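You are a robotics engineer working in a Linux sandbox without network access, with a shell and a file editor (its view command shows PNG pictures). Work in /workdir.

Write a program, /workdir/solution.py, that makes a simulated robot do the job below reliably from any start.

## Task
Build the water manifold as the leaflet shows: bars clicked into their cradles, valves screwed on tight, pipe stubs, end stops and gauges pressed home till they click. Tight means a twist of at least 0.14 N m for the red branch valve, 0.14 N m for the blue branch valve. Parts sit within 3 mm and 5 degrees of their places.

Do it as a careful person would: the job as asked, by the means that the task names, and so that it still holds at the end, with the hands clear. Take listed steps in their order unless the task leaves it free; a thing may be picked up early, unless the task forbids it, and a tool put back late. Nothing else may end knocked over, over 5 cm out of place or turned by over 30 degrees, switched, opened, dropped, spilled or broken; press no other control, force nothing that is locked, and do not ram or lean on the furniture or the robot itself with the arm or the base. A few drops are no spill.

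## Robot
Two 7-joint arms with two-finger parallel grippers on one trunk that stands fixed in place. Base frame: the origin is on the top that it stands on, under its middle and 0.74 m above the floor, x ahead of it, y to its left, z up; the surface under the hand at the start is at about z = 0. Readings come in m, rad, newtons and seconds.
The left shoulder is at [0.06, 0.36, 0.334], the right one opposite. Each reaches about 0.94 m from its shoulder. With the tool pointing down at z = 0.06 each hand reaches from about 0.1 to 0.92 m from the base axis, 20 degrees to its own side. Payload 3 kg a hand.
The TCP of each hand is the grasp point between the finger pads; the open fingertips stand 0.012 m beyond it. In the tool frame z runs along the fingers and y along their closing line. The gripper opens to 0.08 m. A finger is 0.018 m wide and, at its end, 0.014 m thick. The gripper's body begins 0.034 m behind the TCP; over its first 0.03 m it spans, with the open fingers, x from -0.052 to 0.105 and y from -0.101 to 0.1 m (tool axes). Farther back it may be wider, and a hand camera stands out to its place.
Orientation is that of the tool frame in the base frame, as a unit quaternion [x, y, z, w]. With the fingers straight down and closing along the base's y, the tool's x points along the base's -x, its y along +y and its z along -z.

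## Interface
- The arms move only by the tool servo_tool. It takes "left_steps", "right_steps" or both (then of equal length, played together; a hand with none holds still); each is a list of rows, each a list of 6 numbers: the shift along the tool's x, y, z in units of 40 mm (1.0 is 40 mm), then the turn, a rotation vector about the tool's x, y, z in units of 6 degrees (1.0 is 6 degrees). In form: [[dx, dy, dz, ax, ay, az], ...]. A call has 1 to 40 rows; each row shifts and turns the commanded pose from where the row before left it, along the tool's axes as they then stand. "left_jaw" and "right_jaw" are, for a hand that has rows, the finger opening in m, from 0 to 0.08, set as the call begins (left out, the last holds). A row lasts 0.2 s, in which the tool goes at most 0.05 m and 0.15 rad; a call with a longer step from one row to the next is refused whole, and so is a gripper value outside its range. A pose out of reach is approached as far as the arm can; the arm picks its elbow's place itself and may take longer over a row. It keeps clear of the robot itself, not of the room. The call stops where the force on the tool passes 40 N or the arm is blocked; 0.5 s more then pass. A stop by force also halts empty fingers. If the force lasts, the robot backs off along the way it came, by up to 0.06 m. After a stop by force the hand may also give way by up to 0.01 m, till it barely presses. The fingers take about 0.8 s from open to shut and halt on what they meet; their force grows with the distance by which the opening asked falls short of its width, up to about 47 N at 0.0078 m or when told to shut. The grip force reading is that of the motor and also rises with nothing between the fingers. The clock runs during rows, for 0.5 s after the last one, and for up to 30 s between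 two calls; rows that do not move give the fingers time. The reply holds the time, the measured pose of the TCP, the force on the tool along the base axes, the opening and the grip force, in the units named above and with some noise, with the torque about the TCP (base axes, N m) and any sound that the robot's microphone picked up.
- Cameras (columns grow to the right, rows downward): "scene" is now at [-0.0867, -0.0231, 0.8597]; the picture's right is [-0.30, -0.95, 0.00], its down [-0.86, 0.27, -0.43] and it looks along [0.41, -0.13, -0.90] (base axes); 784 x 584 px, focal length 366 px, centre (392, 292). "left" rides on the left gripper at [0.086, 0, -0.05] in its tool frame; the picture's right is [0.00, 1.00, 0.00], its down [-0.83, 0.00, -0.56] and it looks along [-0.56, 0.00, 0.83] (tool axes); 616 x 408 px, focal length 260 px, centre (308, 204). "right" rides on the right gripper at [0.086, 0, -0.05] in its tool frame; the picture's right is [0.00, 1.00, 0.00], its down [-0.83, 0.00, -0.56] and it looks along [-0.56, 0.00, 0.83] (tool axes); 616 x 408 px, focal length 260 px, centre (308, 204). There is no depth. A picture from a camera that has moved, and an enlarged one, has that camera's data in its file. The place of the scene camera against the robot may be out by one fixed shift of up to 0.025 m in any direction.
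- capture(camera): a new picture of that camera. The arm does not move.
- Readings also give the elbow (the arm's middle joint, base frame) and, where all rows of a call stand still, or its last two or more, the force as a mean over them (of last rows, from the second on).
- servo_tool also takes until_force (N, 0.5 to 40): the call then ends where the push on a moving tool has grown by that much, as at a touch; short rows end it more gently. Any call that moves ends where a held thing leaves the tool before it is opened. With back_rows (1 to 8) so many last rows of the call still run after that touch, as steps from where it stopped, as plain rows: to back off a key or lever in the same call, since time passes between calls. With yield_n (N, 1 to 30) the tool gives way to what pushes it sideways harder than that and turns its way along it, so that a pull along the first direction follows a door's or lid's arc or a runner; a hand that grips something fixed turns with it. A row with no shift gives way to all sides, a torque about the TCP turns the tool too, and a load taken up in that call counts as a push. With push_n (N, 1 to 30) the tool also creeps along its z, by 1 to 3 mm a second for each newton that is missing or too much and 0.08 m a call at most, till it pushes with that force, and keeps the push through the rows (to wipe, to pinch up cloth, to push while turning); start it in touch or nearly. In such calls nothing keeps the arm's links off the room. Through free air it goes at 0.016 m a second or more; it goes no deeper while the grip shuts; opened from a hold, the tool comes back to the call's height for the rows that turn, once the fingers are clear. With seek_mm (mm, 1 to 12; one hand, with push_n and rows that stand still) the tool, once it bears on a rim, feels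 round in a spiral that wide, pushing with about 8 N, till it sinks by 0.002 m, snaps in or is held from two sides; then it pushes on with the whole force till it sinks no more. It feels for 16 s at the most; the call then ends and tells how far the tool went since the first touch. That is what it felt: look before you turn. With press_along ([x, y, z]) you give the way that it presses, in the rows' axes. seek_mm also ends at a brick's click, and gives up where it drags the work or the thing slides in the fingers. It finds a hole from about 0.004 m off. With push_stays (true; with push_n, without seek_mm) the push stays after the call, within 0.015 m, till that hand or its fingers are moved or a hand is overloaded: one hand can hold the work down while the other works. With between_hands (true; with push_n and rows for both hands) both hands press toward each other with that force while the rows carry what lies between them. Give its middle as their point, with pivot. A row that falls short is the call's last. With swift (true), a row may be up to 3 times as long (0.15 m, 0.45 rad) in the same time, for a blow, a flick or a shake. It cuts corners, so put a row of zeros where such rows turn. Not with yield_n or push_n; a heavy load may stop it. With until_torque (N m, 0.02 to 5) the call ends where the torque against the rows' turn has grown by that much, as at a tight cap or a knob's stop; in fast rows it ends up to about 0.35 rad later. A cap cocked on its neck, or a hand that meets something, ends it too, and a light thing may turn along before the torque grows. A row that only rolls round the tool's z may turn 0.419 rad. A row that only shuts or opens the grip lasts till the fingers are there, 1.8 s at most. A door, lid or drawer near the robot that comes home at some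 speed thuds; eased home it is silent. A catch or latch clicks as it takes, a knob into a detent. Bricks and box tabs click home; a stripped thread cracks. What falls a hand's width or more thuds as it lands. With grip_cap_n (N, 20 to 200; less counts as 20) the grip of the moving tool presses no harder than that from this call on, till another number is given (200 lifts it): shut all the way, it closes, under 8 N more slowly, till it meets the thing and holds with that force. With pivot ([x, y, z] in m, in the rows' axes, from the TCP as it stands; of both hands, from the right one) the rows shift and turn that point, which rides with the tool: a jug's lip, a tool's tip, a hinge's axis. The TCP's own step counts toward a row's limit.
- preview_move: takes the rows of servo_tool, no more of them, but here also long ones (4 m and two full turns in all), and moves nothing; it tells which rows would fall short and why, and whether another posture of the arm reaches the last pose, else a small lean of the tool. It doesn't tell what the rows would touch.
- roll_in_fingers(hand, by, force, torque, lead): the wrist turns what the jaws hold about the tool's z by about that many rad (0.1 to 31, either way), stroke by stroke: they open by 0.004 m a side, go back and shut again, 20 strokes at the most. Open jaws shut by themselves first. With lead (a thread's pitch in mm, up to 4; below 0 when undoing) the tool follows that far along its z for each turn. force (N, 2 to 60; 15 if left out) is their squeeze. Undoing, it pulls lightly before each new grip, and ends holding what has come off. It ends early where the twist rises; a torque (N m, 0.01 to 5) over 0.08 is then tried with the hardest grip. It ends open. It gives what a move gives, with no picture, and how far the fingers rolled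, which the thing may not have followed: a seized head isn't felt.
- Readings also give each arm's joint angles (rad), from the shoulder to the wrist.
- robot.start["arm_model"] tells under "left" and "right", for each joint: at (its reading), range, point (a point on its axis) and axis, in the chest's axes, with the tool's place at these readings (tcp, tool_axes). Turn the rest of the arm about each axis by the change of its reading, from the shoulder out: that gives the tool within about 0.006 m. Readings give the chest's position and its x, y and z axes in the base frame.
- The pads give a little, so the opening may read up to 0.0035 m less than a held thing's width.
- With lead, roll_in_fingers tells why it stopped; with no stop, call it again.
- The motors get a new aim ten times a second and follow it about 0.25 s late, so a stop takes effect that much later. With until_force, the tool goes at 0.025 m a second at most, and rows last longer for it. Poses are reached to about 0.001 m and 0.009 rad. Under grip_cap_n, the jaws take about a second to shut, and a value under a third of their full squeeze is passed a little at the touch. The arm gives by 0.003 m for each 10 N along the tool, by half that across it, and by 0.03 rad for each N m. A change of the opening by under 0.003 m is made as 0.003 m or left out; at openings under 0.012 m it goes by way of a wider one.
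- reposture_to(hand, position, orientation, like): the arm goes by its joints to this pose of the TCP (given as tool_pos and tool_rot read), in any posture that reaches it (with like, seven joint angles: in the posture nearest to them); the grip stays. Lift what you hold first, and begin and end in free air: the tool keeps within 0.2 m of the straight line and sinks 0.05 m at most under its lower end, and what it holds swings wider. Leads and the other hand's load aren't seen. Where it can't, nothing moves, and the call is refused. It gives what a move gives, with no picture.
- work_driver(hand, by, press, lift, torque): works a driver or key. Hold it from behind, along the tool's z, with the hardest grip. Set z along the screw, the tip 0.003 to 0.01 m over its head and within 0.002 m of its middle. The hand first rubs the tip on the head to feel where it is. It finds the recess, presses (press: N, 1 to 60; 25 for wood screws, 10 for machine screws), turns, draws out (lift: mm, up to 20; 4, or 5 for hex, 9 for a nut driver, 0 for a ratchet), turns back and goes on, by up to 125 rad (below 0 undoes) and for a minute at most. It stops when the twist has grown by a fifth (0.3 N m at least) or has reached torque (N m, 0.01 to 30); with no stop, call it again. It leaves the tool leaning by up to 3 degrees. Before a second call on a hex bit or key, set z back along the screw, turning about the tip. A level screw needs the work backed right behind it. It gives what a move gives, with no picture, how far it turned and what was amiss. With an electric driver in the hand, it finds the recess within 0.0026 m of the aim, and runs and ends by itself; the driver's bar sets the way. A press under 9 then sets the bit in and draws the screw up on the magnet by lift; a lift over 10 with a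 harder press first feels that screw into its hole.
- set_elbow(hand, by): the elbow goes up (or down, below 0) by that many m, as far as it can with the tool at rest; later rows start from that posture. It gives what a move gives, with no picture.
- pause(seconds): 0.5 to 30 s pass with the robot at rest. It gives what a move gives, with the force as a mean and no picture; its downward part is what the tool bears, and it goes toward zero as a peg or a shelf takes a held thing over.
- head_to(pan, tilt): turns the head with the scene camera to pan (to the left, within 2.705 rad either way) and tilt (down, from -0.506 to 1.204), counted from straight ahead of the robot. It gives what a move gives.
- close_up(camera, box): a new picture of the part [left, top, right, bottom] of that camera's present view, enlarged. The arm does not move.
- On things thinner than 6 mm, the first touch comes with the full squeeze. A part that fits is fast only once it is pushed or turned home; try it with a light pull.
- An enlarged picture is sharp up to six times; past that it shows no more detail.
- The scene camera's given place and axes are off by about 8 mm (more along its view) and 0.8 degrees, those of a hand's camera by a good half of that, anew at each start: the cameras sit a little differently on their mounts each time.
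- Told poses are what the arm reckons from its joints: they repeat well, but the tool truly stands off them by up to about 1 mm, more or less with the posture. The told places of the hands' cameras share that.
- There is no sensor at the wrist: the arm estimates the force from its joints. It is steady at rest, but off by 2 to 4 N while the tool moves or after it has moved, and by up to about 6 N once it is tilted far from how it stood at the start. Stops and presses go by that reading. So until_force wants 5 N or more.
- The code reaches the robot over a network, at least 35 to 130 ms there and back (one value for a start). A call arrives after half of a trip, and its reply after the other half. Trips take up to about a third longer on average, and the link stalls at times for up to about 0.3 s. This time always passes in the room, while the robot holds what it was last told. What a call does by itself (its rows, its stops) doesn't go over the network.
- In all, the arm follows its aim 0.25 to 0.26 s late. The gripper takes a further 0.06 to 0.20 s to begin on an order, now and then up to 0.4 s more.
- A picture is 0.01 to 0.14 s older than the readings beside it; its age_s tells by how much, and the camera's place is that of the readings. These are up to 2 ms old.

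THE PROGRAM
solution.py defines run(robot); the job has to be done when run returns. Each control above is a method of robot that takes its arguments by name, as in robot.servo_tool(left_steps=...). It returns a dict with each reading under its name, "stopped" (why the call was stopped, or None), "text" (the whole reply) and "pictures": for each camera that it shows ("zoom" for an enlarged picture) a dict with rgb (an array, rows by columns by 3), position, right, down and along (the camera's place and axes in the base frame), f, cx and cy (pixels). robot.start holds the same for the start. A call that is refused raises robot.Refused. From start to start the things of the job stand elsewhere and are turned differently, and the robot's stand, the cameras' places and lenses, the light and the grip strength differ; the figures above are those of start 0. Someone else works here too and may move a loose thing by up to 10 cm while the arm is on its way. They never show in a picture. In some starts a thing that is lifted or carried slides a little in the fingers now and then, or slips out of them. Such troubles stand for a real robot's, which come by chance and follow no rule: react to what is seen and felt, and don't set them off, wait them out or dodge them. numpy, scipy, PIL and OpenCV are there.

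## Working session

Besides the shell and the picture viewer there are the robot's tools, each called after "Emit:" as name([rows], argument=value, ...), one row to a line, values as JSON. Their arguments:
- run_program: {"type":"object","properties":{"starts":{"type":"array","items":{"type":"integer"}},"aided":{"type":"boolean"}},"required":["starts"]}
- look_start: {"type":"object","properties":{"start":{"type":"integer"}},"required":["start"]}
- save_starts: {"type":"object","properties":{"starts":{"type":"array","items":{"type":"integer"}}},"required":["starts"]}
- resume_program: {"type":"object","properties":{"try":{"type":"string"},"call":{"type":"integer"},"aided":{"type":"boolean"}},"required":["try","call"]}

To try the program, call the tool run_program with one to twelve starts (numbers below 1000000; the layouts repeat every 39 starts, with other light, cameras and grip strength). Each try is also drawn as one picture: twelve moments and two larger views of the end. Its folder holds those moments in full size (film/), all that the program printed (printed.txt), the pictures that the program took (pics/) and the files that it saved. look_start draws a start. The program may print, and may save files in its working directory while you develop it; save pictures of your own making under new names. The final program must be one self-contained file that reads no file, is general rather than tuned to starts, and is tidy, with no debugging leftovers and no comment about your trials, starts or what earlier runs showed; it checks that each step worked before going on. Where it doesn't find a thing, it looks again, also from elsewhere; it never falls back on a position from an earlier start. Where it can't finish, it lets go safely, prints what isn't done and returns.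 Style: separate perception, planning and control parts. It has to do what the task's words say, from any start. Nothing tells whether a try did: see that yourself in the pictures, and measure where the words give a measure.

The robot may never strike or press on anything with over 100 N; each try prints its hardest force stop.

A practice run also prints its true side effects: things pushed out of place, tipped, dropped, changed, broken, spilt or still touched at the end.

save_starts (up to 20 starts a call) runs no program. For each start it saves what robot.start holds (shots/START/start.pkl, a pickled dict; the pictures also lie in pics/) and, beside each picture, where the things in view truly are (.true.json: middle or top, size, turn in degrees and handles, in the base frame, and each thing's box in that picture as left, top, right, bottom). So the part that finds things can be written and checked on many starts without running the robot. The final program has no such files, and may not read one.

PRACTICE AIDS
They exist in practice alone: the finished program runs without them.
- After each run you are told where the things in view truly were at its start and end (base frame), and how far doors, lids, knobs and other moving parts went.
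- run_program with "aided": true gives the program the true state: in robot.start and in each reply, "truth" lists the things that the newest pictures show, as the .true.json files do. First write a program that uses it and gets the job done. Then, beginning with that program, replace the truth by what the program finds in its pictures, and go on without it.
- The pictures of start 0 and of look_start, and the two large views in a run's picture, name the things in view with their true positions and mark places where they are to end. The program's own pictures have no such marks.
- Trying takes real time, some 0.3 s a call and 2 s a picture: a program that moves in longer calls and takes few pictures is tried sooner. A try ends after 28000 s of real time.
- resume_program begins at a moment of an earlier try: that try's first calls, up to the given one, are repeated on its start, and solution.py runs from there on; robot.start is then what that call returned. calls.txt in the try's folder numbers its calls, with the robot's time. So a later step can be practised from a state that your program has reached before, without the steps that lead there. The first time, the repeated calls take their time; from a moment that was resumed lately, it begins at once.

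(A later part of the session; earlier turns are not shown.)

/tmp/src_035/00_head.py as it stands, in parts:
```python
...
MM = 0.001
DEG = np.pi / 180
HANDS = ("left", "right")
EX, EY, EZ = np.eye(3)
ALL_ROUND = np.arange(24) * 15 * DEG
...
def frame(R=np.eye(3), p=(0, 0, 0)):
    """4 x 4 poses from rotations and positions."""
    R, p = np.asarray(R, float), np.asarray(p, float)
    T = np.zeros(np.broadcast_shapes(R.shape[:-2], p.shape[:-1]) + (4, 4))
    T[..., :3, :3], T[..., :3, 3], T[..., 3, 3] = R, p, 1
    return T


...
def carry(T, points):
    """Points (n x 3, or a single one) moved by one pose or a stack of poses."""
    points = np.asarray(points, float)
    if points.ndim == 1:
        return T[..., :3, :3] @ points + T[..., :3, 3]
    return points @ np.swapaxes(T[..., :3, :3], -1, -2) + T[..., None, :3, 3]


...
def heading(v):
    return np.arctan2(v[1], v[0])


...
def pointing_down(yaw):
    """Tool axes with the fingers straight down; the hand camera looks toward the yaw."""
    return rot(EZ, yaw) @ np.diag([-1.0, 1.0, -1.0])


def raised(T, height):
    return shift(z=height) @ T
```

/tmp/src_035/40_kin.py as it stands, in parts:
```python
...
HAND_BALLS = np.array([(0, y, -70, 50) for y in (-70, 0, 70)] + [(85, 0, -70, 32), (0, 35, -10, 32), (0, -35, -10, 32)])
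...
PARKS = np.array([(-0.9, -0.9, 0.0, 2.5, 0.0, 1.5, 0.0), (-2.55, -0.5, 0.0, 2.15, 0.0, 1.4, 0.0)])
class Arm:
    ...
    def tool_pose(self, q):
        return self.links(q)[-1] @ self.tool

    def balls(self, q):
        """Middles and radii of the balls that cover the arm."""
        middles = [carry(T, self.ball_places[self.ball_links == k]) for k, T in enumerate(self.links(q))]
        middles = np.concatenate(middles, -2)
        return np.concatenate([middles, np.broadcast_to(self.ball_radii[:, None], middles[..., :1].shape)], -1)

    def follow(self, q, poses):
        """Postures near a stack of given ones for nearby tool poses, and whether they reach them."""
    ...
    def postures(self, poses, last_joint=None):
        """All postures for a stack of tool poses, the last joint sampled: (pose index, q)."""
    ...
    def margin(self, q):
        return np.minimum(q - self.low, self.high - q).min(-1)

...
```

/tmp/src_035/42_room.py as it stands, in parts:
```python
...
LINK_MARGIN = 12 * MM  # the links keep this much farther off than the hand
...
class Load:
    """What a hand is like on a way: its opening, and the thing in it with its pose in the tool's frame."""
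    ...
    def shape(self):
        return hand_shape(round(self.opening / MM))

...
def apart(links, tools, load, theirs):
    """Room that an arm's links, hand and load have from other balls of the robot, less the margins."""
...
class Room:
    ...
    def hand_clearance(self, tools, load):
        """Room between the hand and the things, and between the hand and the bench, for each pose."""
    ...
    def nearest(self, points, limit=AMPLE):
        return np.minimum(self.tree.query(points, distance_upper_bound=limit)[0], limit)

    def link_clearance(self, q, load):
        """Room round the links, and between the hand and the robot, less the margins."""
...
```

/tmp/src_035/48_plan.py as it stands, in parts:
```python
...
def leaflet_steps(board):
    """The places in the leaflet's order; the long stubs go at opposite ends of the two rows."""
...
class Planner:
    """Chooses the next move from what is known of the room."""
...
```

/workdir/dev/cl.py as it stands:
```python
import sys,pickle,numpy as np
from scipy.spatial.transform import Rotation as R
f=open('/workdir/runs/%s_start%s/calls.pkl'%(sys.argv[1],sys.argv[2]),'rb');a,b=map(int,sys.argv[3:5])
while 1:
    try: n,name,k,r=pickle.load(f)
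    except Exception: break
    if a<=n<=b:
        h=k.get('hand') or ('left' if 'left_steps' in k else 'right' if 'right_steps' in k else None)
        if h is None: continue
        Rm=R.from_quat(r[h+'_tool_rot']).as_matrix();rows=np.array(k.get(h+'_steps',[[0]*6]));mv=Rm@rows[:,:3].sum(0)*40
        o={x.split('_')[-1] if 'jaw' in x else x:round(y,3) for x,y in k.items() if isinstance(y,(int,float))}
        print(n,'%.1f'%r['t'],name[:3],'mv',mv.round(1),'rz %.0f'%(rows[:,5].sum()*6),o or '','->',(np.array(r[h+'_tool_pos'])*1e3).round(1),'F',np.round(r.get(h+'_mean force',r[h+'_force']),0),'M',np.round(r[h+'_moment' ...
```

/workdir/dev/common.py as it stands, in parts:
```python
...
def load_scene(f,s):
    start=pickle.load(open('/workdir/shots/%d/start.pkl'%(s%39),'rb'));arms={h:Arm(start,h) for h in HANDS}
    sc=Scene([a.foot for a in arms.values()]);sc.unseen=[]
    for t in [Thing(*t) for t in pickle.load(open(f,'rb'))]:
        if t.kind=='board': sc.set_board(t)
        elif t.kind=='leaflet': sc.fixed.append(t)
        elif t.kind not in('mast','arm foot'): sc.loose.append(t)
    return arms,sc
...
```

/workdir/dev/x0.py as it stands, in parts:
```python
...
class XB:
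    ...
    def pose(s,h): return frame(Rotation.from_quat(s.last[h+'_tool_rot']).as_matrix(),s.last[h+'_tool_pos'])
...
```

View /workdir/v/m.png

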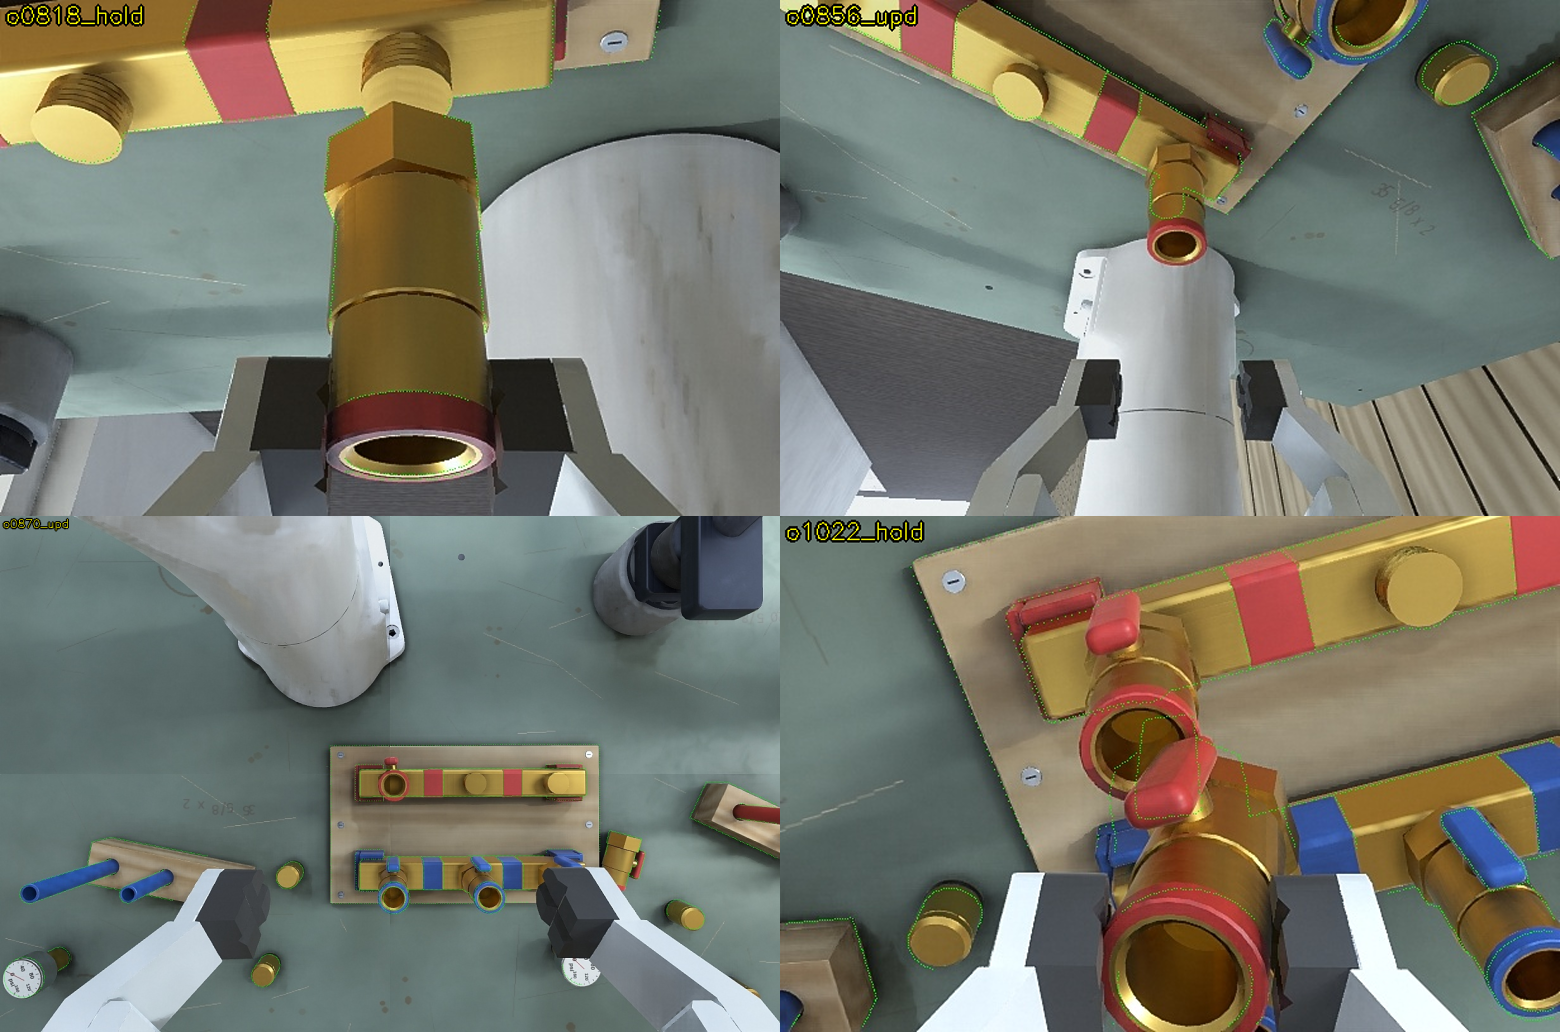

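```bash
cd /workdir; cat > dev/t_tight.py <<'EOF'
from common import *
s=int(sys.argv[1]);arms,sc=load_scene('runs/035_start%d/scene.pkl'%s,s);P=Planner(arms,sc,lambda h:PARKS[0]);places=leaflet_steps(sc.board)
sc.mounted=[p.part for p in places if p.part.kind in('bar','valve')];sc.loose=[]
v=min((p.part for p in places if p.part.kind=='valve'),key=lambda t:np.linalg.norm(t.pose[:2,3]-arms['right'].foot[:2]))
pt=carry(v.pose,62*MM*EZ);print(pt,arms['right'].foot,np.linalg.norm(pt[:2]-arms['right'].foot[:2]),heading(arms['right'].foot-pt)/DEG)
load=Load(.036)
for h in HANDS:
  room=P.room(h,sc.things);arm=room.arm
  for yaw in ALL_ROUND:
    T=frame(pointing_down(yaw),pt)[None];hc=[room.hand_clearance(raised(T,z),load)[0][0]*1e3 for z in(0,.05)]
    i,q=arm.postures(T);q=q[arm.margin(q)>.03]
    if not len(q): print(h,round(yaw/DEG),'no ik');continue
    out=[]
    for z in (0,.05):
        q2,ok=arm.follow(q,np.repeat(raised(T,z),len(q),0));b=arm.balls(q2);tools=arm.tool_pose(q2);L=b[:,:-len(HAND_BALLS)]
        lc=room.link_clearance(q2,load);k=lc.argmax()
        oth=[apart(L[k:k+1],tools[k:k+1],load,t[None])[0]*1e3 for t in room.other_balls]
        far=L[k,arm.ball_links[:L.shape[1]]>=2];fr=(room.nearest(far[:,:3],.11)-far[:,3]).min()-LINK_MARGIN
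        out.append('link %.0f (things %.0f other %s)'%(lc[k]*1e3,fr*1e3,np.round(oth)))
    print(h,round(yaw/DEG),'hand %.0f %.0f'%tuple(hc),*out,q[k].round(2))
EOF
python3 dev/t_tight.py 26; sed -n 60,142p src/40_kin.py
```

```text
[ 0.218 -0.279  0.11 ] [ 0.06 -0.36  0.  ] 0.1777870679789914 -153.0217199538296
left 0 hand -9 -9 link -14 (things 5 other [-37. -14.]) link -14 (things 36 other [-24. -14.]) [-2.55 -0.86 -2.28  1.73 -0.8   0.94  1.79]
left 15 hand -7 -6 link -16 (things 36 other [-27. -16.]) link -19 (things 36 other [-24. -19.]) [-2.52 -0.84 -2.32  1.74 -0.75  0.91  2.03]
left 30 hand -4 -2 link -14 (things 36 other [-27. -14.]) link -16 (things 36 other [-24. -16.]) [ 1.03  0.65  0.33  1.77 -0.29  0.77  2.03]
left 45 hand -9 -9 link -19 (things -6 other [-44. -19.]) link -23 (things 10 other [-39. -23.]) [ 1.48  0.62 -0.16  1.78  0.14  0.75  2.03]
left 60 hand -4 -4 link 2 (things 36 other [-27.   2.]) link -6 (things 36 other [-24.  -6.]) [ 0.81  0.72  0.58  1.76 -0.52  0.82 -3.6 ]
left 75 hand 3 3 link -2 (things 33 other [-27.  -2.]) link -6 (things 30 other [-31.  -6.]) [ 1.24  0.62  0.09  1.78 -0.08  0.74 -3.6 ]
left 90 hand -12 -12 link -20 (things 20 other [-27. -20.]) link -20 (things 30 other [-42. -20.]) [-2.77 -1.23 -1.88  1.69 -1.25  1.24 -2.76]
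left 105 hand -19 -19 link -10 (things 12 other [-27. -10.]) link -20 (things 8 other [-48. -20.]) [ 1.53  0.63 -0.22  1.78  0.19  0.75 -3.24]
left 120 hand -20 -20 link -6 (things 8 other [-27.  -6.]) link -14 (things 20 other [-46. -14.]) [-2.55 -0.86 -2.28  1.73 -0.8   0.94 -2.4 ]
left 135 hand -17 -18 link -17 (things 14 other [-27. -17.]) link -19 (things 25 other [-37. -19.]) [ 1.19  0.62  0.15  1.78 -0.13  0.75 -2.52]
left 150 hand -4 -4 link -4 (things 26 other [-27.  -4.]) link -20 (things 13 other [-37. -20.]) [ 1.44  0.62 -0.12  1.78  0.1   0.75 -2.4 ]
left 165 hand 5 13 link 17 (things 36 other [-27.  17.]) link -18 (things 36 other [-24. -18.]) [-2.78 -1.26 -1.85  1.69 -1.28  1.27 -1.44]
left 180 hand 6 19 link 17 (things 36 other [-27.  17.]) link -6 (things 23 other [-31.  -6.]) [ 1.31  0.62  0.02  1.78 -0.02  0.74 -1.8 ]
left 195 hand 5 22 link 17 (things 36 other [-27.  17.]) link -6 (things 20 other [-32.  -6.]) [ 1.35  0.62 -0.02  1.78  0.02  0.74 -1.56]
left 210 hand 5 26 link 17 (things 36 other [-27.  17.]) link -6 (things 36 other [-24.  -6.]) [ 1.18  0.62  0.16  1.78 -0.14  0.75 -1.2 ]
left 225 hand 5 21 link 17 (things 36 other [-27.  17.]) link -6 (things 33 other [-26.  -6.]) [ 1.22  0.62  0.12  1.78 -0.1   0.75 -0.96]
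left 240 hand 5 22 link 16 (things 36 other [-27.  16.]) link -6 (things 28 other [-28.  -6.]) [ 1.26  0.62  0.08  1.78 -0.07  0.74 -0.73]
left 255 hand 3 3 link -2 (things 36 other [-27.  -2.]) link -6 (things 25 other [-30.  -6.]) [ 1.3   0.62  0.04  1.78 -0.03  0.74 -0.49]
left 270 hand -12 -12 link -20 (things 29 other [-27. -20.]) link -20 (things 36 other [-25. -20.]) [-2.57 -0.88 -2.25  1.73 -0.83  0.95  0.23]
left 285 hand -19 -19 link -10 (things 21 other [-27. -10.]) link -20 (things 5 other [-44. -20.]) [ 1.58  0.64 -0.27  1.78  0.24  0.76 -0.13]
left 300 hand -20 -20 link -6 (things 17 other [-27.  -6.]) link -14 (things 25 other [-29. -14.]) [-2.51 -0.83 -2.34  1.74 -0.74  0.91  0.71]
left 315 hand -17 -18 link -17 (things 24 other [-27. -17.]) link -19 (things 31 other [-24. -19.]) [ 0.34  1.34  1.36  1.69 -1.36  1.34  1.19]
left 330 hand -4 -4 link -4 (things 36 other [-27.  -4.]) link -20 (things 10 other [-39. -20.]) [ 1.49  0.63 -0.18  1.78  0.15  0.75  0.71]
left 345 hand 5 7 link 13 (things 36 other [-27.  13.]) link -18 (things 36 other [-24. -18.]) [-2.74 -1.15 -1.95  1.7  -1.16  1.17  1.67]
right 0 hand -9 -9 link -18 (things 36 other [288. 363.]) link -14 (things 36 other [264. 363.]) [-0.66 -0.13  0.99  2.89 -2.82 -0.34 -3.12]
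right 15 hand -7 -6 link -17 (things 36 other [303. 378.]) link -19 (things 36 other [259. 359.]) [ 2.51  0.12 -2.17  2.89 -2.83 -0.34 -3.36]
right 30 hand -4 -1 link -17 (things 36 other [323. 352.]) link -16 (things 36 other [323. 352.]) [-1.56  0.12  2.16  2.89  2.83 -0.34 -2.76]
right 45 hand -9 -9 link -19 (things 36 other [300. 275.]) link -23 (things 36 other [300. 275.]) [ 1.6  -0.13 -0.99  2.89  2.81 -0.34 -3.  ]
right 60 hand -4 -4 link -19 (things 36 other [274. 296.]) link -8 (things 36 other [245. 296.]) [-1.43  0.17  2.08  2.9   2.71 -0.35 -3.12]
right 75 hand 3 3 link -20 (things 36 other [273. 371.]) link -8 (things 36 other [273. 364.]) [-1.41  0.17  2.07  2.91  2.69 -0.35 -3.36]
right 90 hand -12 -12 link -20 (things 29 other [299. 381.]) link -19 (things 36 other [319. 392.]) [-1.15  0.41  1.94  3.    2.2  -0.48 -3.  ]
right 105 hand -19 -19 link -19 (things 21 other [300. 383.]) link -15 (things 29 other [360. 388.]) [-1.19  0.36  1.96  2.99  2.28 -0.44 -3.36]
right 120 hand -20 -20 link -18 (things 17 other [302. 384.]) link -18 (things 25 other [256. 356.]) [-1.02 -0.37  1.18  2.99 -2.26 -0.45  0.35]
right 135 hand -17 -18 link -17 (things 24 other [303. 326.]) link -18 (things 31 other [256. 325.]) [-1.01 -0.36  1.18  2.99 -2.28 -0.44  0.11]
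right 150 hand -5 -5 link -17 (things 36 other [280. 281.]) link -7 (things 36 other [261. 281.]) [ 2.42  0.15 -2.11  2.9  -2.76 -0.34  0.47]
right 165 hand 5 13 link -18 (things 36 other [269. 320.]) link -7 (things 36 other [245. 312.]) [-0.7  -0.14  1.02  2.89 -2.78 -0.34  0.23]
right 180 hand 6 19 link -19 (things 36 other [288. 363.]) link -6 (things 36 other [263. 362.]) [ 2.46  0.13 -2.13  2.89 -2.79 -0.34 -0.01]
right 195 hand 5 22 link -18 (things 36 other [301. 378.]) link -5 (things 36 other [266. 366.]) [ 2.48  0.13 -2.15  2.89 -2.81 -0.34 -0.25]
right 210 hand 5 26 link -17 (things 36 other [303. 352.]) link -2 (things 36 other [273. 352.]) [ 2.5   0.12 -2.16  2.89 -2.83 -0.34 -0.49]
right 225 hand 5 20 link -17 (things 36 other [300. 275.]) link -4 (things 36 other [300. 275.]) [-1.57  0.12  2.17  2.89  2.83 -0.34  0.11]
right 240 hand 5 22 link -18 (things 36 other [274. 296.]) link -6 (things 36 other [245. 296.]) [-1.55  0.13  2.15  2.89  2.82 -0.34 -0.13]
right 255 hand 3 3 link -19 (things 33 other [265. 243.]) link -7 (things 36 other [248. 246.]) [-1.52  0.13  2.14  2.89  2.8  -0.34 -0.37]
right 270 hand -12 -12 link -20 (things 20 other [307. 284.]) link -19 (things 30 other [271. 262.]) [-1.16  0.4   1.95  3.    2.22 -0.47  0.11]
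right 285 hand -19 -19 link -17 (things 12 other [302. 305.]) link -20 (things 23 other [277. 283.]) [-1.49  0.14  2.11  2.9   2.77 -0.34 -0.85]
right 300 hand -20 -20 link -21 (things 8 other [296. 289.]) link -28 (things 20 other [258. 279.]) [-0.73 -0.15  1.04  2.9  -2.75 -0.34 -2.16]
right 315 hand -17 -18 link -18 (things 14 other [258. 249.]) link -18 (things 25 other [246. 253.]) [-1.05 -0.41  1.2   3.   -2.2  -0.48 -3.12]
right 330 hand -5 -5 link -19 (things 26 other [280. 281.]) link -8 (things 35 other [259. 281.]) [ 2.36  0.17 -2.07  2.91 -2.69 -0.35 -2.76]
right 345 hand 5 7 link -19 (things 36 other [269. 320.]) link -8 (things 36 other [246. 312.]) [ 2.37  0.16 -2.08  2.9  -2.71 -0.35 -3.  ]
        self.ball_radii = np.r_[ARM_BALLS[:, 4] * MM, on_tool[:, 3]]
        places = self.shoulder + ARM_BALLS[:, 1:4] * mirror * MM
        self.ball_places = np.r_[[carry(inverse(upright[link]), p) for link, p in zip(ARM_BALLS[:, 0], places)],
                                 carry(self.tool, on_tool[:, :3] * mirror)]

    def links(self, q):
        """How each of the seven links stands moved from the model's posture."""
        q = np.asarray(q, float)
        T, out = np.eye(4), []
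        for i in range(7):
            T = T @ spin(self.axes[i], q[..., i] - self.rest[i], self.points[i])
            out.append(T)
        return out

    def tool_pose(self, q):
        return self.links(q)[-1] @ self.tool

    def balls(self, q):
        """Middles and radii of the balls that cover the arm."""
        middles = [carry(T, self.ball_places[self.ball_links == k]) for k, T in enumerate(self.links(q))]
        middles = np.concatenate(middles, -2)
        return np.concatenate([middles, np.broadcast_to(self.ball_radii[:, None], middles[..., :1].shape)], -1)

    def follow(self, q, poses):
        """Postures near a stack of given ones for nearby tool poses, and whether they reach them."""
        for _ in range(4):
            links = self.links(q)
            tool = links[-1] @ self.tool
            miss = np.c_[poses[:, :3, 3] - tool[:, :3, 3],
                         0.3 * rotvec(poses[:, :3, :3] @ np.swapaxes(tool[:, :3, :3], 1, 2))]
            axes = np.stack([T[:, :3, :3] @ a for T, a in zip(links, self.axes)], 1)
            points = np.stack([carry(T, p) for T, p in zip(links, self.points)], 1)
            Jt = np.concatenate([np.cross(axes, tool[:, None, :3, 3] - points), 0.3 * axes], -1)
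            free = np.clip(np.minimum(q - self.low, self.high - q) / 0.15, 0.02, 1)[..., None] * Jt
            step = (free @ np.linalg.solve(np.swapaxes(Jt, 1, 2) @ free + 1e-5 * np.eye(6), miss[..., None]))[..., 0]
            q = np.clip(q + step.clip(-0.3, 0.3), self.low, self.high)
        return q, np.linalg.norm(miss, axis=1) < 0.5 * MM

    def postures(self, poses, last_joint=None):
        """All postures for a stack of tool poses, the last joint sampled: (pose index, q)."""
        a, p = self.axes, self.points
        shoulder, wrist = p[0], p[4]
        if last_joint is None:
            last_joint = np.linspace(self.low[6] + 0.05, self.high[6] - 0.05, 48)
        t7 = np.broadcast_to(last_joint - self.rest[6], (len(poses), np.shape(last_joint)[-1]))
        G = (poses @ inverse(self.tool))[:, None] @ spin(a[6], -t7, p[6])
        index = np.repeat(np.arange(len(poses)), t7.shape[1])
        G, t7 = G.reshape(-1, 4, 4), t7.ravel()
        u, v = wrist - p[3], shoulder - p[3]
        ru, rv = np.linalg.norm(np.cross(u, a[3])), np.linalg.norm(np.cross(v, a[3]))
        span = ((carry(G, wrist) - shoulder) ** 2).sum(-1) - ((u - v) @ a[3]) ** 2
        cosine = (ru ** 2 + rv ** 2 - span) / (2 * ru * rv)
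        t4 = angle_about(a[3], u, v) - np.arccos(np.clip(cosine, -1, 1))
        t4 = self.within_range(t4, 3)
        keep = (np.abs(cosine) < 1) & (t4 + self.rest[3] < self.high[3])
        index, G, t4, t7 = index[keep], G[keep], t4[keep], t7[keep]
        seen_from_forearm = carry(spin(a[3], -t4, p[3]), shoulder) - wrist
        seen_from_hand = carry(inverse(G), shoulder) - wrist
        found = []
        for wrist_side in (1, -1):
            t5, t6, real = two_turns(a[4], a[5], seen_from_hand, seen_from_forearm, wrist_side)
            R = G[:, :3, :3] @ rot(a[5], -t6) @ rot(a[4], -t5) @ rot(a[3], -t4)
            for shoulder_side in (1, -1):
                t1, t2, _ = two_turns(a[0], a[1], a[2], R @ a[2], shoulder_side)
                t3 = angle_about(a[2], a[3], rot(a[1], -t2) @ rot(a[0], -t1) @ R @ a[3])
                t = self.within_range(np.stack([t1, t2, t3, t4, t5, t6, t7], -1), slice(None))
                ok = real & (t + self.rest < self.high).all(-1)
                found.append((index[ok], t[ok] + self.rest))
        return np.concatenate([f[0] for f in found]), np.concatenate([f[1] for f in found])

    def within_range(self, turn, joint):
        floor = self.low[joint] - self.rest[joint]
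        return (turn - floor) % (2 * np.pi) + floor

    def margin(self, q):
        return np.minimum(q - self.low, self.high - q).min(-1)

    def strain(self, q):
        """How awkward postures are: near joint ends, stretched, or with the elbow swung round."""
        room = np.minimum(q - self.low, self.high - q)
        near_ends = (np.maximum(1 - room / (0.4, 0.3, 0.4, 0.2, 0.4, 0.3, 0.5), 0) ** 2).sum(-1)
        stretched = np.maximum(1 - q[..., 3], 0) ** 2
        return 3 * near_ends + 8 * stretched + 0.35 * q[..., 2] ** 2 + 0.25 * q[..., 4] ** 2
```

```bash
cd /workdir; grep -n -B1 -A4 "valve.*, 4.2\]" runs/035_start3/log.txt | cut -c1-150; n=$(grep "valve.*, 4.2\]" runs/035_start3/log.txt | sed -E 's/.*#([0-9]+).*/\1/'); python3 dev/cl.py 035 3 $n $((n+36)); grep -B22 "FINAL YAW -15.6" runs/035_start21/log.txt | cut -c1-170
```

```text
73- 719.0 #525 SCREW blue valve [362.8, -249.8, 48.0]
74: 738.8 #540   valve 0.65 [1.0, 0.3, 6.9] [0.0, 0.0, 4.2]
75- 758.5 #557   valve 0.61 [0.9, 0.1, 6.6] [0.0, 0.0, 0.2]
76- 872.9 #649   valve 0.58 [1.1, 0.2, 1.3] [0.0, 0.0, -13.4]
77- 872.9 #649   screwed True 3.06 FINAL YAW -13.4
78- 872.9 #649 PLAN blue valve 8s right carry blue valve [624.9, -516.8, 14.0] w 37.0 lean [0.0, 0.0] to [180.1, -805.6, 14.2] cost 5.7
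541 740.2 ser mv [0. 0. 0.] rz 36  -> [ 362.4 -250.4  160. ] F [ 1.  1. -1.] M [-0.1   0.14  0.08] w36.5  
542 742.8 ser mv [ -1.   -0.1 -50. ] rz -0 {'until_force': 9} -> [ 361.7 -250.5  110.4] F [0. 1. 0.] M [-0.14  0.17  0.05] w36.5  
543 744.0 ser mv [ 0.  0. -0.] rz 0  -> [ 361.6 -250.5  110.4] F [1. 0. 0.] M [-0.14  0.18  0.05] w36.5  
544 745.3 ser mv [0. 0. 0.] rz 0 {'grip_cap_n': 28, 'jaw': 0.0} -> [ 361.6 -250.   110.3] F [0. 1. 1.] M [-0.09  0.27 -0.02] w24.6  
545 746.9 ser mv [0.  0.5 5. ] rz 0  -> [ 362.1 -249.7  114.6] F [ 0. -0. -2.] M [-0.02  0.07 -0.05] w24.6  
546 747.8 ser mv [0. 0. 0.] rz 4  -> [ 362.  -249.8  114.9] F [ 1.  1. -1.] M [-0.09  0.2  -0.1 ] w24.6  
547 749.4 ser mv [-0.  0. -5.] rz 0  -> [ 361.7 -249.9  110.3] F [1. 1. 2.] M [-0.13  0.18  0.16] w24.6  
548 750.5 ser mv [0. 0. 0.] rz 0 {'grip_cap_n': 200, 'jaw': 0.036} -> [ 361.7 -249.9  110.2] F [1. 1. 1.] M [-0.06  0.27  0.11] w35.6  
549 752.1 ser mv [-0.  -0.2 50. ] rz 0  -> [ 361.6 -250.1  160.2] F [ 1.  1. -2.] M [-0.11  0.19 -0.05] w35.6  
550 754.0 ser mv [0. 0. 0.] rz 140  -> [ 361.1 -250.1  160. ] F [ 0. -1. -1.] M [ 0.03  0.1  -0.02] w35.6  
554 757.5 ser mv [0. 0. 0.] rz -180  -> [ 361.6 -249.9  160. ] F [1. 2. 0.] M [-0.12  0.17  0.01] w35.6  
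558 759.9 ser mv [0. 0. 0.] rz 40  -> [ 361.8 -249.8  160.2] F [ 0.  0. -1.] M [-0.04  0.15  0.03] w35.6  
559 762.5 ser mv [  0.   -0.2 -50. ] rz -0 {'until_force': 9} -> [ 361.7 -250.1  109.9] F [0. 0. 2.] M [0.04 0.21 0.01] w35.6  
560 763.6 ser mv [-0.  0. -0.] rz 0  -> [ 361.7 -250.1  110. ] F [0. 0. 2.] M [0.05 0.22 0.  ] w35.6  
561 764.4 ser mv [0. 0. 0.] rz 0  -> [ 361.7 -250.1  110. ] F [0. 0. 2.] M [0.05 0.21 0.02] w35.6  
562 765.8 ser mv [0. 0. 0.] rz 0 {'grip_cap_n': 28, 'jaw': 0.0} -> [ 361.7 -250.1  110. ] F [0. 0. 2.] M [0.03 0.21 0.02] w24.6  
563 767.1 ser mv [ 0.   0.  -1.5] rz 0  -> [ 361.8 -250.2  109.9] F [0. 0. 4.] M [0.03 0.22 0.01] w24.6  
564 768.3 ser mv [ 0.1 -0.1 -0.1] rz 20  -> [ 361.6 -249.9  109.8] F [1. 1. 4.] M [0.06 0.26 0.18] w24.6  
565 769.4 ser mv [-0.1  0.4 -0.1] rz 20  -> [ 361.7 -249.8  109.7] F [0. 0. 3.] M [0.04 0.24 0.  ] w24.6  
566 770.6 ser mv [ 0.1  0.1 -0.1] rz 20  -> [ 361.8 -249.7  109.6] F [0. 1. 3.] M [0.09 0.27 0.27] w24.6  
567 771.8 ser mv [ 0.1  0.1 -0.1] rz 20  -> [ 361.9 -249.7  109.5] F [1. 1. 4.] M [0.06 0.28 0.05] w24.6  
568 772.9 ser mv [ 0.1 -0.  -0.1] rz 20  -> [ 362.1 -249.6  109.4] F [ 0. -0.  4.] M [0.08 0.07 0.03] w24.6  
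569 774.1 ser mv [ 0.2  0.  -0.1] rz 20  -> [ 362.  -249.8  109.4] F [ 1. -1.  5.] M [0.04 0.21 0.01] w24.6  
570 775.2 ser mv [-0.2 -0.2 -0.1] rz 20  -> [ 362.1 -249.9  109.3] F [0. 1. 5.] M [-0.06  0.11  0.11] w24.6  
571 776.4 ser mv [ 0.1 -0.1 -0.1] rz 20  -> [ 362.2 -250.   109.2] F [1. 1. 3.] M [-0.07  0.19 -0.06] w24.6  
572 777.6 ser mv [ 0.1 -0.1 -0.1] rz 20  -> [ 362.2 -250.1  109.1] F [ 0. -0.  3.] M [0.1  0.37 0.09] w24.6  
573 778.7 ser mv [-0.  -0.1 -0.1] rz 20  -> [ 362.2 -250.2  109. ] F [ 2. -2.  1.] M [0.14 0.13 0.16] w24.6  
574 779.9 ser mv [-0.  -0.1 -0.1] rz 20  -> [ 362.1 -250.3  108.8] F [0. 0. 2.] M [-0.13  0.14  0.04] w24.6  
575 781.1 ser mv [-0.1 -0.1 -0.1] rz 20  -> [ 362.  -250.4  108.7] F [1. 1. 0.] M [-0.02  0.2  -0.03] w24.6  
576 782.2 ser mv [-0.1 -0.1 -0.1] rz 20  -> [ 361.9 -250.5  108.6] F [-0.  1.  1.] M [-0.11  0.2   0.14] w24.6  
1395.2 #994   valve 0.75 [-0.7, 0.2, 6.1] [0.0, 0.0, 1.3]
1513.5 #1086   valve 0.79 [-0.9, 0.4, 1.2] [0.0, 0.0, 1.4]
1513.5 #1086   screwed True 3.06 FINAL YAW 1.4
1513.5 #1086 PLAN red valve 4s left carry red valve [341.4, 728.1, 14.0] w 24.5 lean [44.0, 46.0] to [214.3, 783.3, 60.7] cost 4.8
1535.1 #1098   approach ([-0.2, -0.7, -0.2], [0.3, 0.0, -0.3])
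1545.0 #1103   took w 0.0243 46.0
1551.4 #1108   hold 0.80 [0.5, -0.2, -0.1] [-1.2, 0.0, -1.2]
1561.5 #1115 PLAN red valve 1s left mount red valve [219.6, 782.6, 29.1] w 24.5 lean [0.0, 0.0] to [268.0, 329.7, 105.0] cost 8.4
1568.7 #1120   approach ([-1.4, -0.2, 0.0], [0.0, 0.0, 0.6])
1577.8 #1125   took w 0.0245 45.5
1582.5 #1127 REFUSED reposture_to it found no way there; nothing moved
1590.5 #1135   hold 0.85 [0.5, 0.1, 0.0] [-0.0, -0.0, 0.6]
1590.5 #1135   aim part-nominal [1.1, 0.8, 0.0] tool [267.9, 330.5, 105.1]
1594.1 #1139   hold 0.85 [-0.3, -0.0, 0.1] [0.0, -0.1, -0.2]
1594.1 #1139   aim part-nominal [1.2, 0.6, 0.0] tool [268.3, 330.4, 105.2]
1605.7 #1146   on: aside 0.0 side -1.0 above 6.1 F [-8.3, -0.8, 20.0]
1605.7 #1146   press True F [-8.0, -1.0, 20.0] zero [-1.0, -2.0, -0.0]
1608.7 #1148   release at home+ [-0.9, -0.5, 6.2] [0.1, -0.2, -0.2]
1611.5 #1150   turning ('right', [-115.0, 160.0], np.float64(3.8))
1611.5 #1150 SCREW red valve [268.0, 329.7, 48.0]
1635.6 #1168   valve 0.69 [-1.2, 0.3, 5.6] [0.0, 0.0, -0.2]
1761.0 #1263   valve 0.74 [-1.1, 0.4, 0.4] [0.0, 0.0, -15.6]
1761.0 #1263   screwed True 3.22 FINAL YAW -15.6
```

```bash
cd /workdir && wc -l src/*.py
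```

```text
   124 src/00_head.py
    82 src/10_solids.py
   159 src/12_parts.py
   124 src/20_view.py
   203 src/24_fit.py
   259 src/26_find.py
    99 src/30_scene.py
   142 src/40_kin.py
   178 src/42_room.py
    66 src/44_station.py
   114 src/46_grasp.py
   322 src/48_plan.py
   166 src/60_body.py
   138 src/62_pilot.py
   363 src/70_skills.py
   157 src/80_job.py
  2696 total
```

```bash
cd /workdir && cat src/80_job.py
```

```text
# ======================================================================================
# The job
# ======================================================================================

class Job:
    """Works through the leaflet, and deals with what goes wrong on the way."""

    def __init__(self, robot):
        self.body = Body(robot)
        self.pilot = Pilot(self.body)
        self.scene = self.pilot.scene
        self.planner = Planner(self.body.arms, self.scene, self.body.posture)
        self.fitter = Fitter(self.pilot, self.planner)
        self.places = []

    def carry_out(self, move, place=None):
        """Makes a move, unless the look before it shows that it has to be planned anew."""
        fitter = self.fitter
        try:
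            tool = fitter.approach(move)
            if tool is None:
                if move.thing not in self.scene.loose and self.scene.missing():
                    self.planner.shunned.append(move.pick)
                    self.pilot.look_over(move.thing.middle)
                return
            fitter.take(move, tool)
            if move.way == "mount":
                fitter.mount(place)
            elif move.way == "slide":
                fitter.slide(move)
            else:
                fitter.set_down(move.drop, move.target)
        except Setback as setback:
            self.planner.shunned += [move.drop if fitter.move else move.pick] * (1 + isinstance(setback, OutOfReach))
            self.recover(move.hand, setback)

    def recover(self, hand, setback):
        """Puts back what a hand still holds, gets it clear, and looks how things stand."""
        fitter, where = self.fitter, self.body.tool(hand)[:3, 3]
        if where[2] < 0.25:
            fitter.lift(hand, 0.04)
        if fitter.move and self.body.width(hand) > 5 * MM:
            where = fitter.move.thing.middle
            try:
                fitter.set_down(fitter.move.pick, fitter.move.thing.pose)
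            except Setback as new_setback:
                setback = new_setback
                self.let_go()
        fitter.move = None
        if isinstance(setback, Astray):
            where = setback.part.middle
            self.undo(next(place for place in self.places if place.part is setback.part))
        if self.scene.missing() or not isinstance(setback, OutOfReach):
            self.pilot.look_over(where)

    def undo(self, place):
        """Counts a mounted part among the loose ones again."""
        self.scene.mounted.remove(place.part)
        self.scene.loose.append(Thing(place.part.kind, place.part.colour, place.part.pose))
        place.turns, place.tight, place.done = 0.0, False, False

    def let_go(self):
        """Lowers a held part onto whatever is under it, and opens the fingers."""
        fitter = self.fitter
        if fitter.move:
            hand = fitter.move.hand
            tool = self.body.tool(hand)
            if self.body.width(hand) > 5 * MM:
                fitter.lower(hand, raised(tool, -fitter.held().points[:, 2].min()))
            fitter.release(0.08)

    def fetch(self, place):
        """Gets a part to its place."""
        offsets = iter([(0, 0), (0.06, 0.06), (-0.04, -0.06)])
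        for _ in range(14):
            if place.part in self.scene.mounted or (place.base and not place.base.done):
                return
            move = self.planner.next_move(place)
            if move:
                self.carry_out(move, place)
            elif (offset := next(offsets, None)) is not None:
                self.pilot.look_everywhere(offset)
            else:
                return

    def attempt(self, skill, *arguments):
        try:
            skill(*arguments)
        except Setback as setback:
            self.recover(min(HANDS, key=lambda h: self.body.tool(h)[2, 3]), setback)

    def screw(self, place):
        Screwer(self.fitter, place).screw()

    def press(self, part, clicks):
        """Presses on a mounted part if a click is wanting."""
        if part in self.scene.mounted and self.body.clicks < clicks:
            self.attempt(self.fitter.press_home, part, clicks)

    def fasten(self, place):
        """Presses a mounted part till it clicks, or screws it tight; one that stays loose is to be put on anew.

        Where something has been heard to spring out, the bar is pressed again as well.
        """
        is_valve = place.part.kind == "valve"
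        for _ in range(3):
            if place.part in self.scene.mounted and not is_valve:
                self.press(place.part, place.clicks)
            if place.part in self.scene.mounted and place.base and self.body.pops:
                self.press(place.bar, place.clicks)
            if place.part in self.scene.mounted and is_valve and not place.tight and place.turns < THREAD_TURNS + 1:
                self.attempt(self.screw, place)
        if place.part in self.scene.mounted:
            place.done = place.tight if is_valve else self.body.clicks >= place.clicks
            if not place.done:
                self.undo(place)

    def clicks_due(self):
        return sum(place.done and place.part.kind != "valve" for place in self.places)

    def work(self):
        self.pilot.survey()
        self.places = leaflet_steps(self.scene.board)
        for thing in list(self.planner.hemmed_in(self.places)):
            move = thing in self.scene.loose and self.planner.plan(thing, None, without(self.scene.things, thing), 1)
            if move:
                self.carry_out(move)
        for place in self.places * 2:
            for _ in range(2):
                if not place.done and (place.base is None or place.base.done):
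                    self.fetch(place)
                    self.fasten(place)
        for place in self.places:
            if place.done and place.part.kind in ("bar", "end stop", "gauge"):
                self.press(place.part, self.clicks_due())

    def finish(self):
        """Gets the hands clear, and tells what is left undone."""
        self.let_go()
        for hand in HANDS:
            try:
                self.pilot.park(hand)
            except Setback:
                self.fitter.lift(hand, 0.1)
        undone = [str(place.part) for place in self.places if not place.done]
        print("Not done: " + ", ".join(undone) if undone or not self.places else "The manifold is built.")


def run(robot):
    job = Job(robot)
    try:
        job.work()
    except (Setback, robot.Refused) as trouble:
        print(f"The work had to stop: {trouble}")
    job.finish()
```

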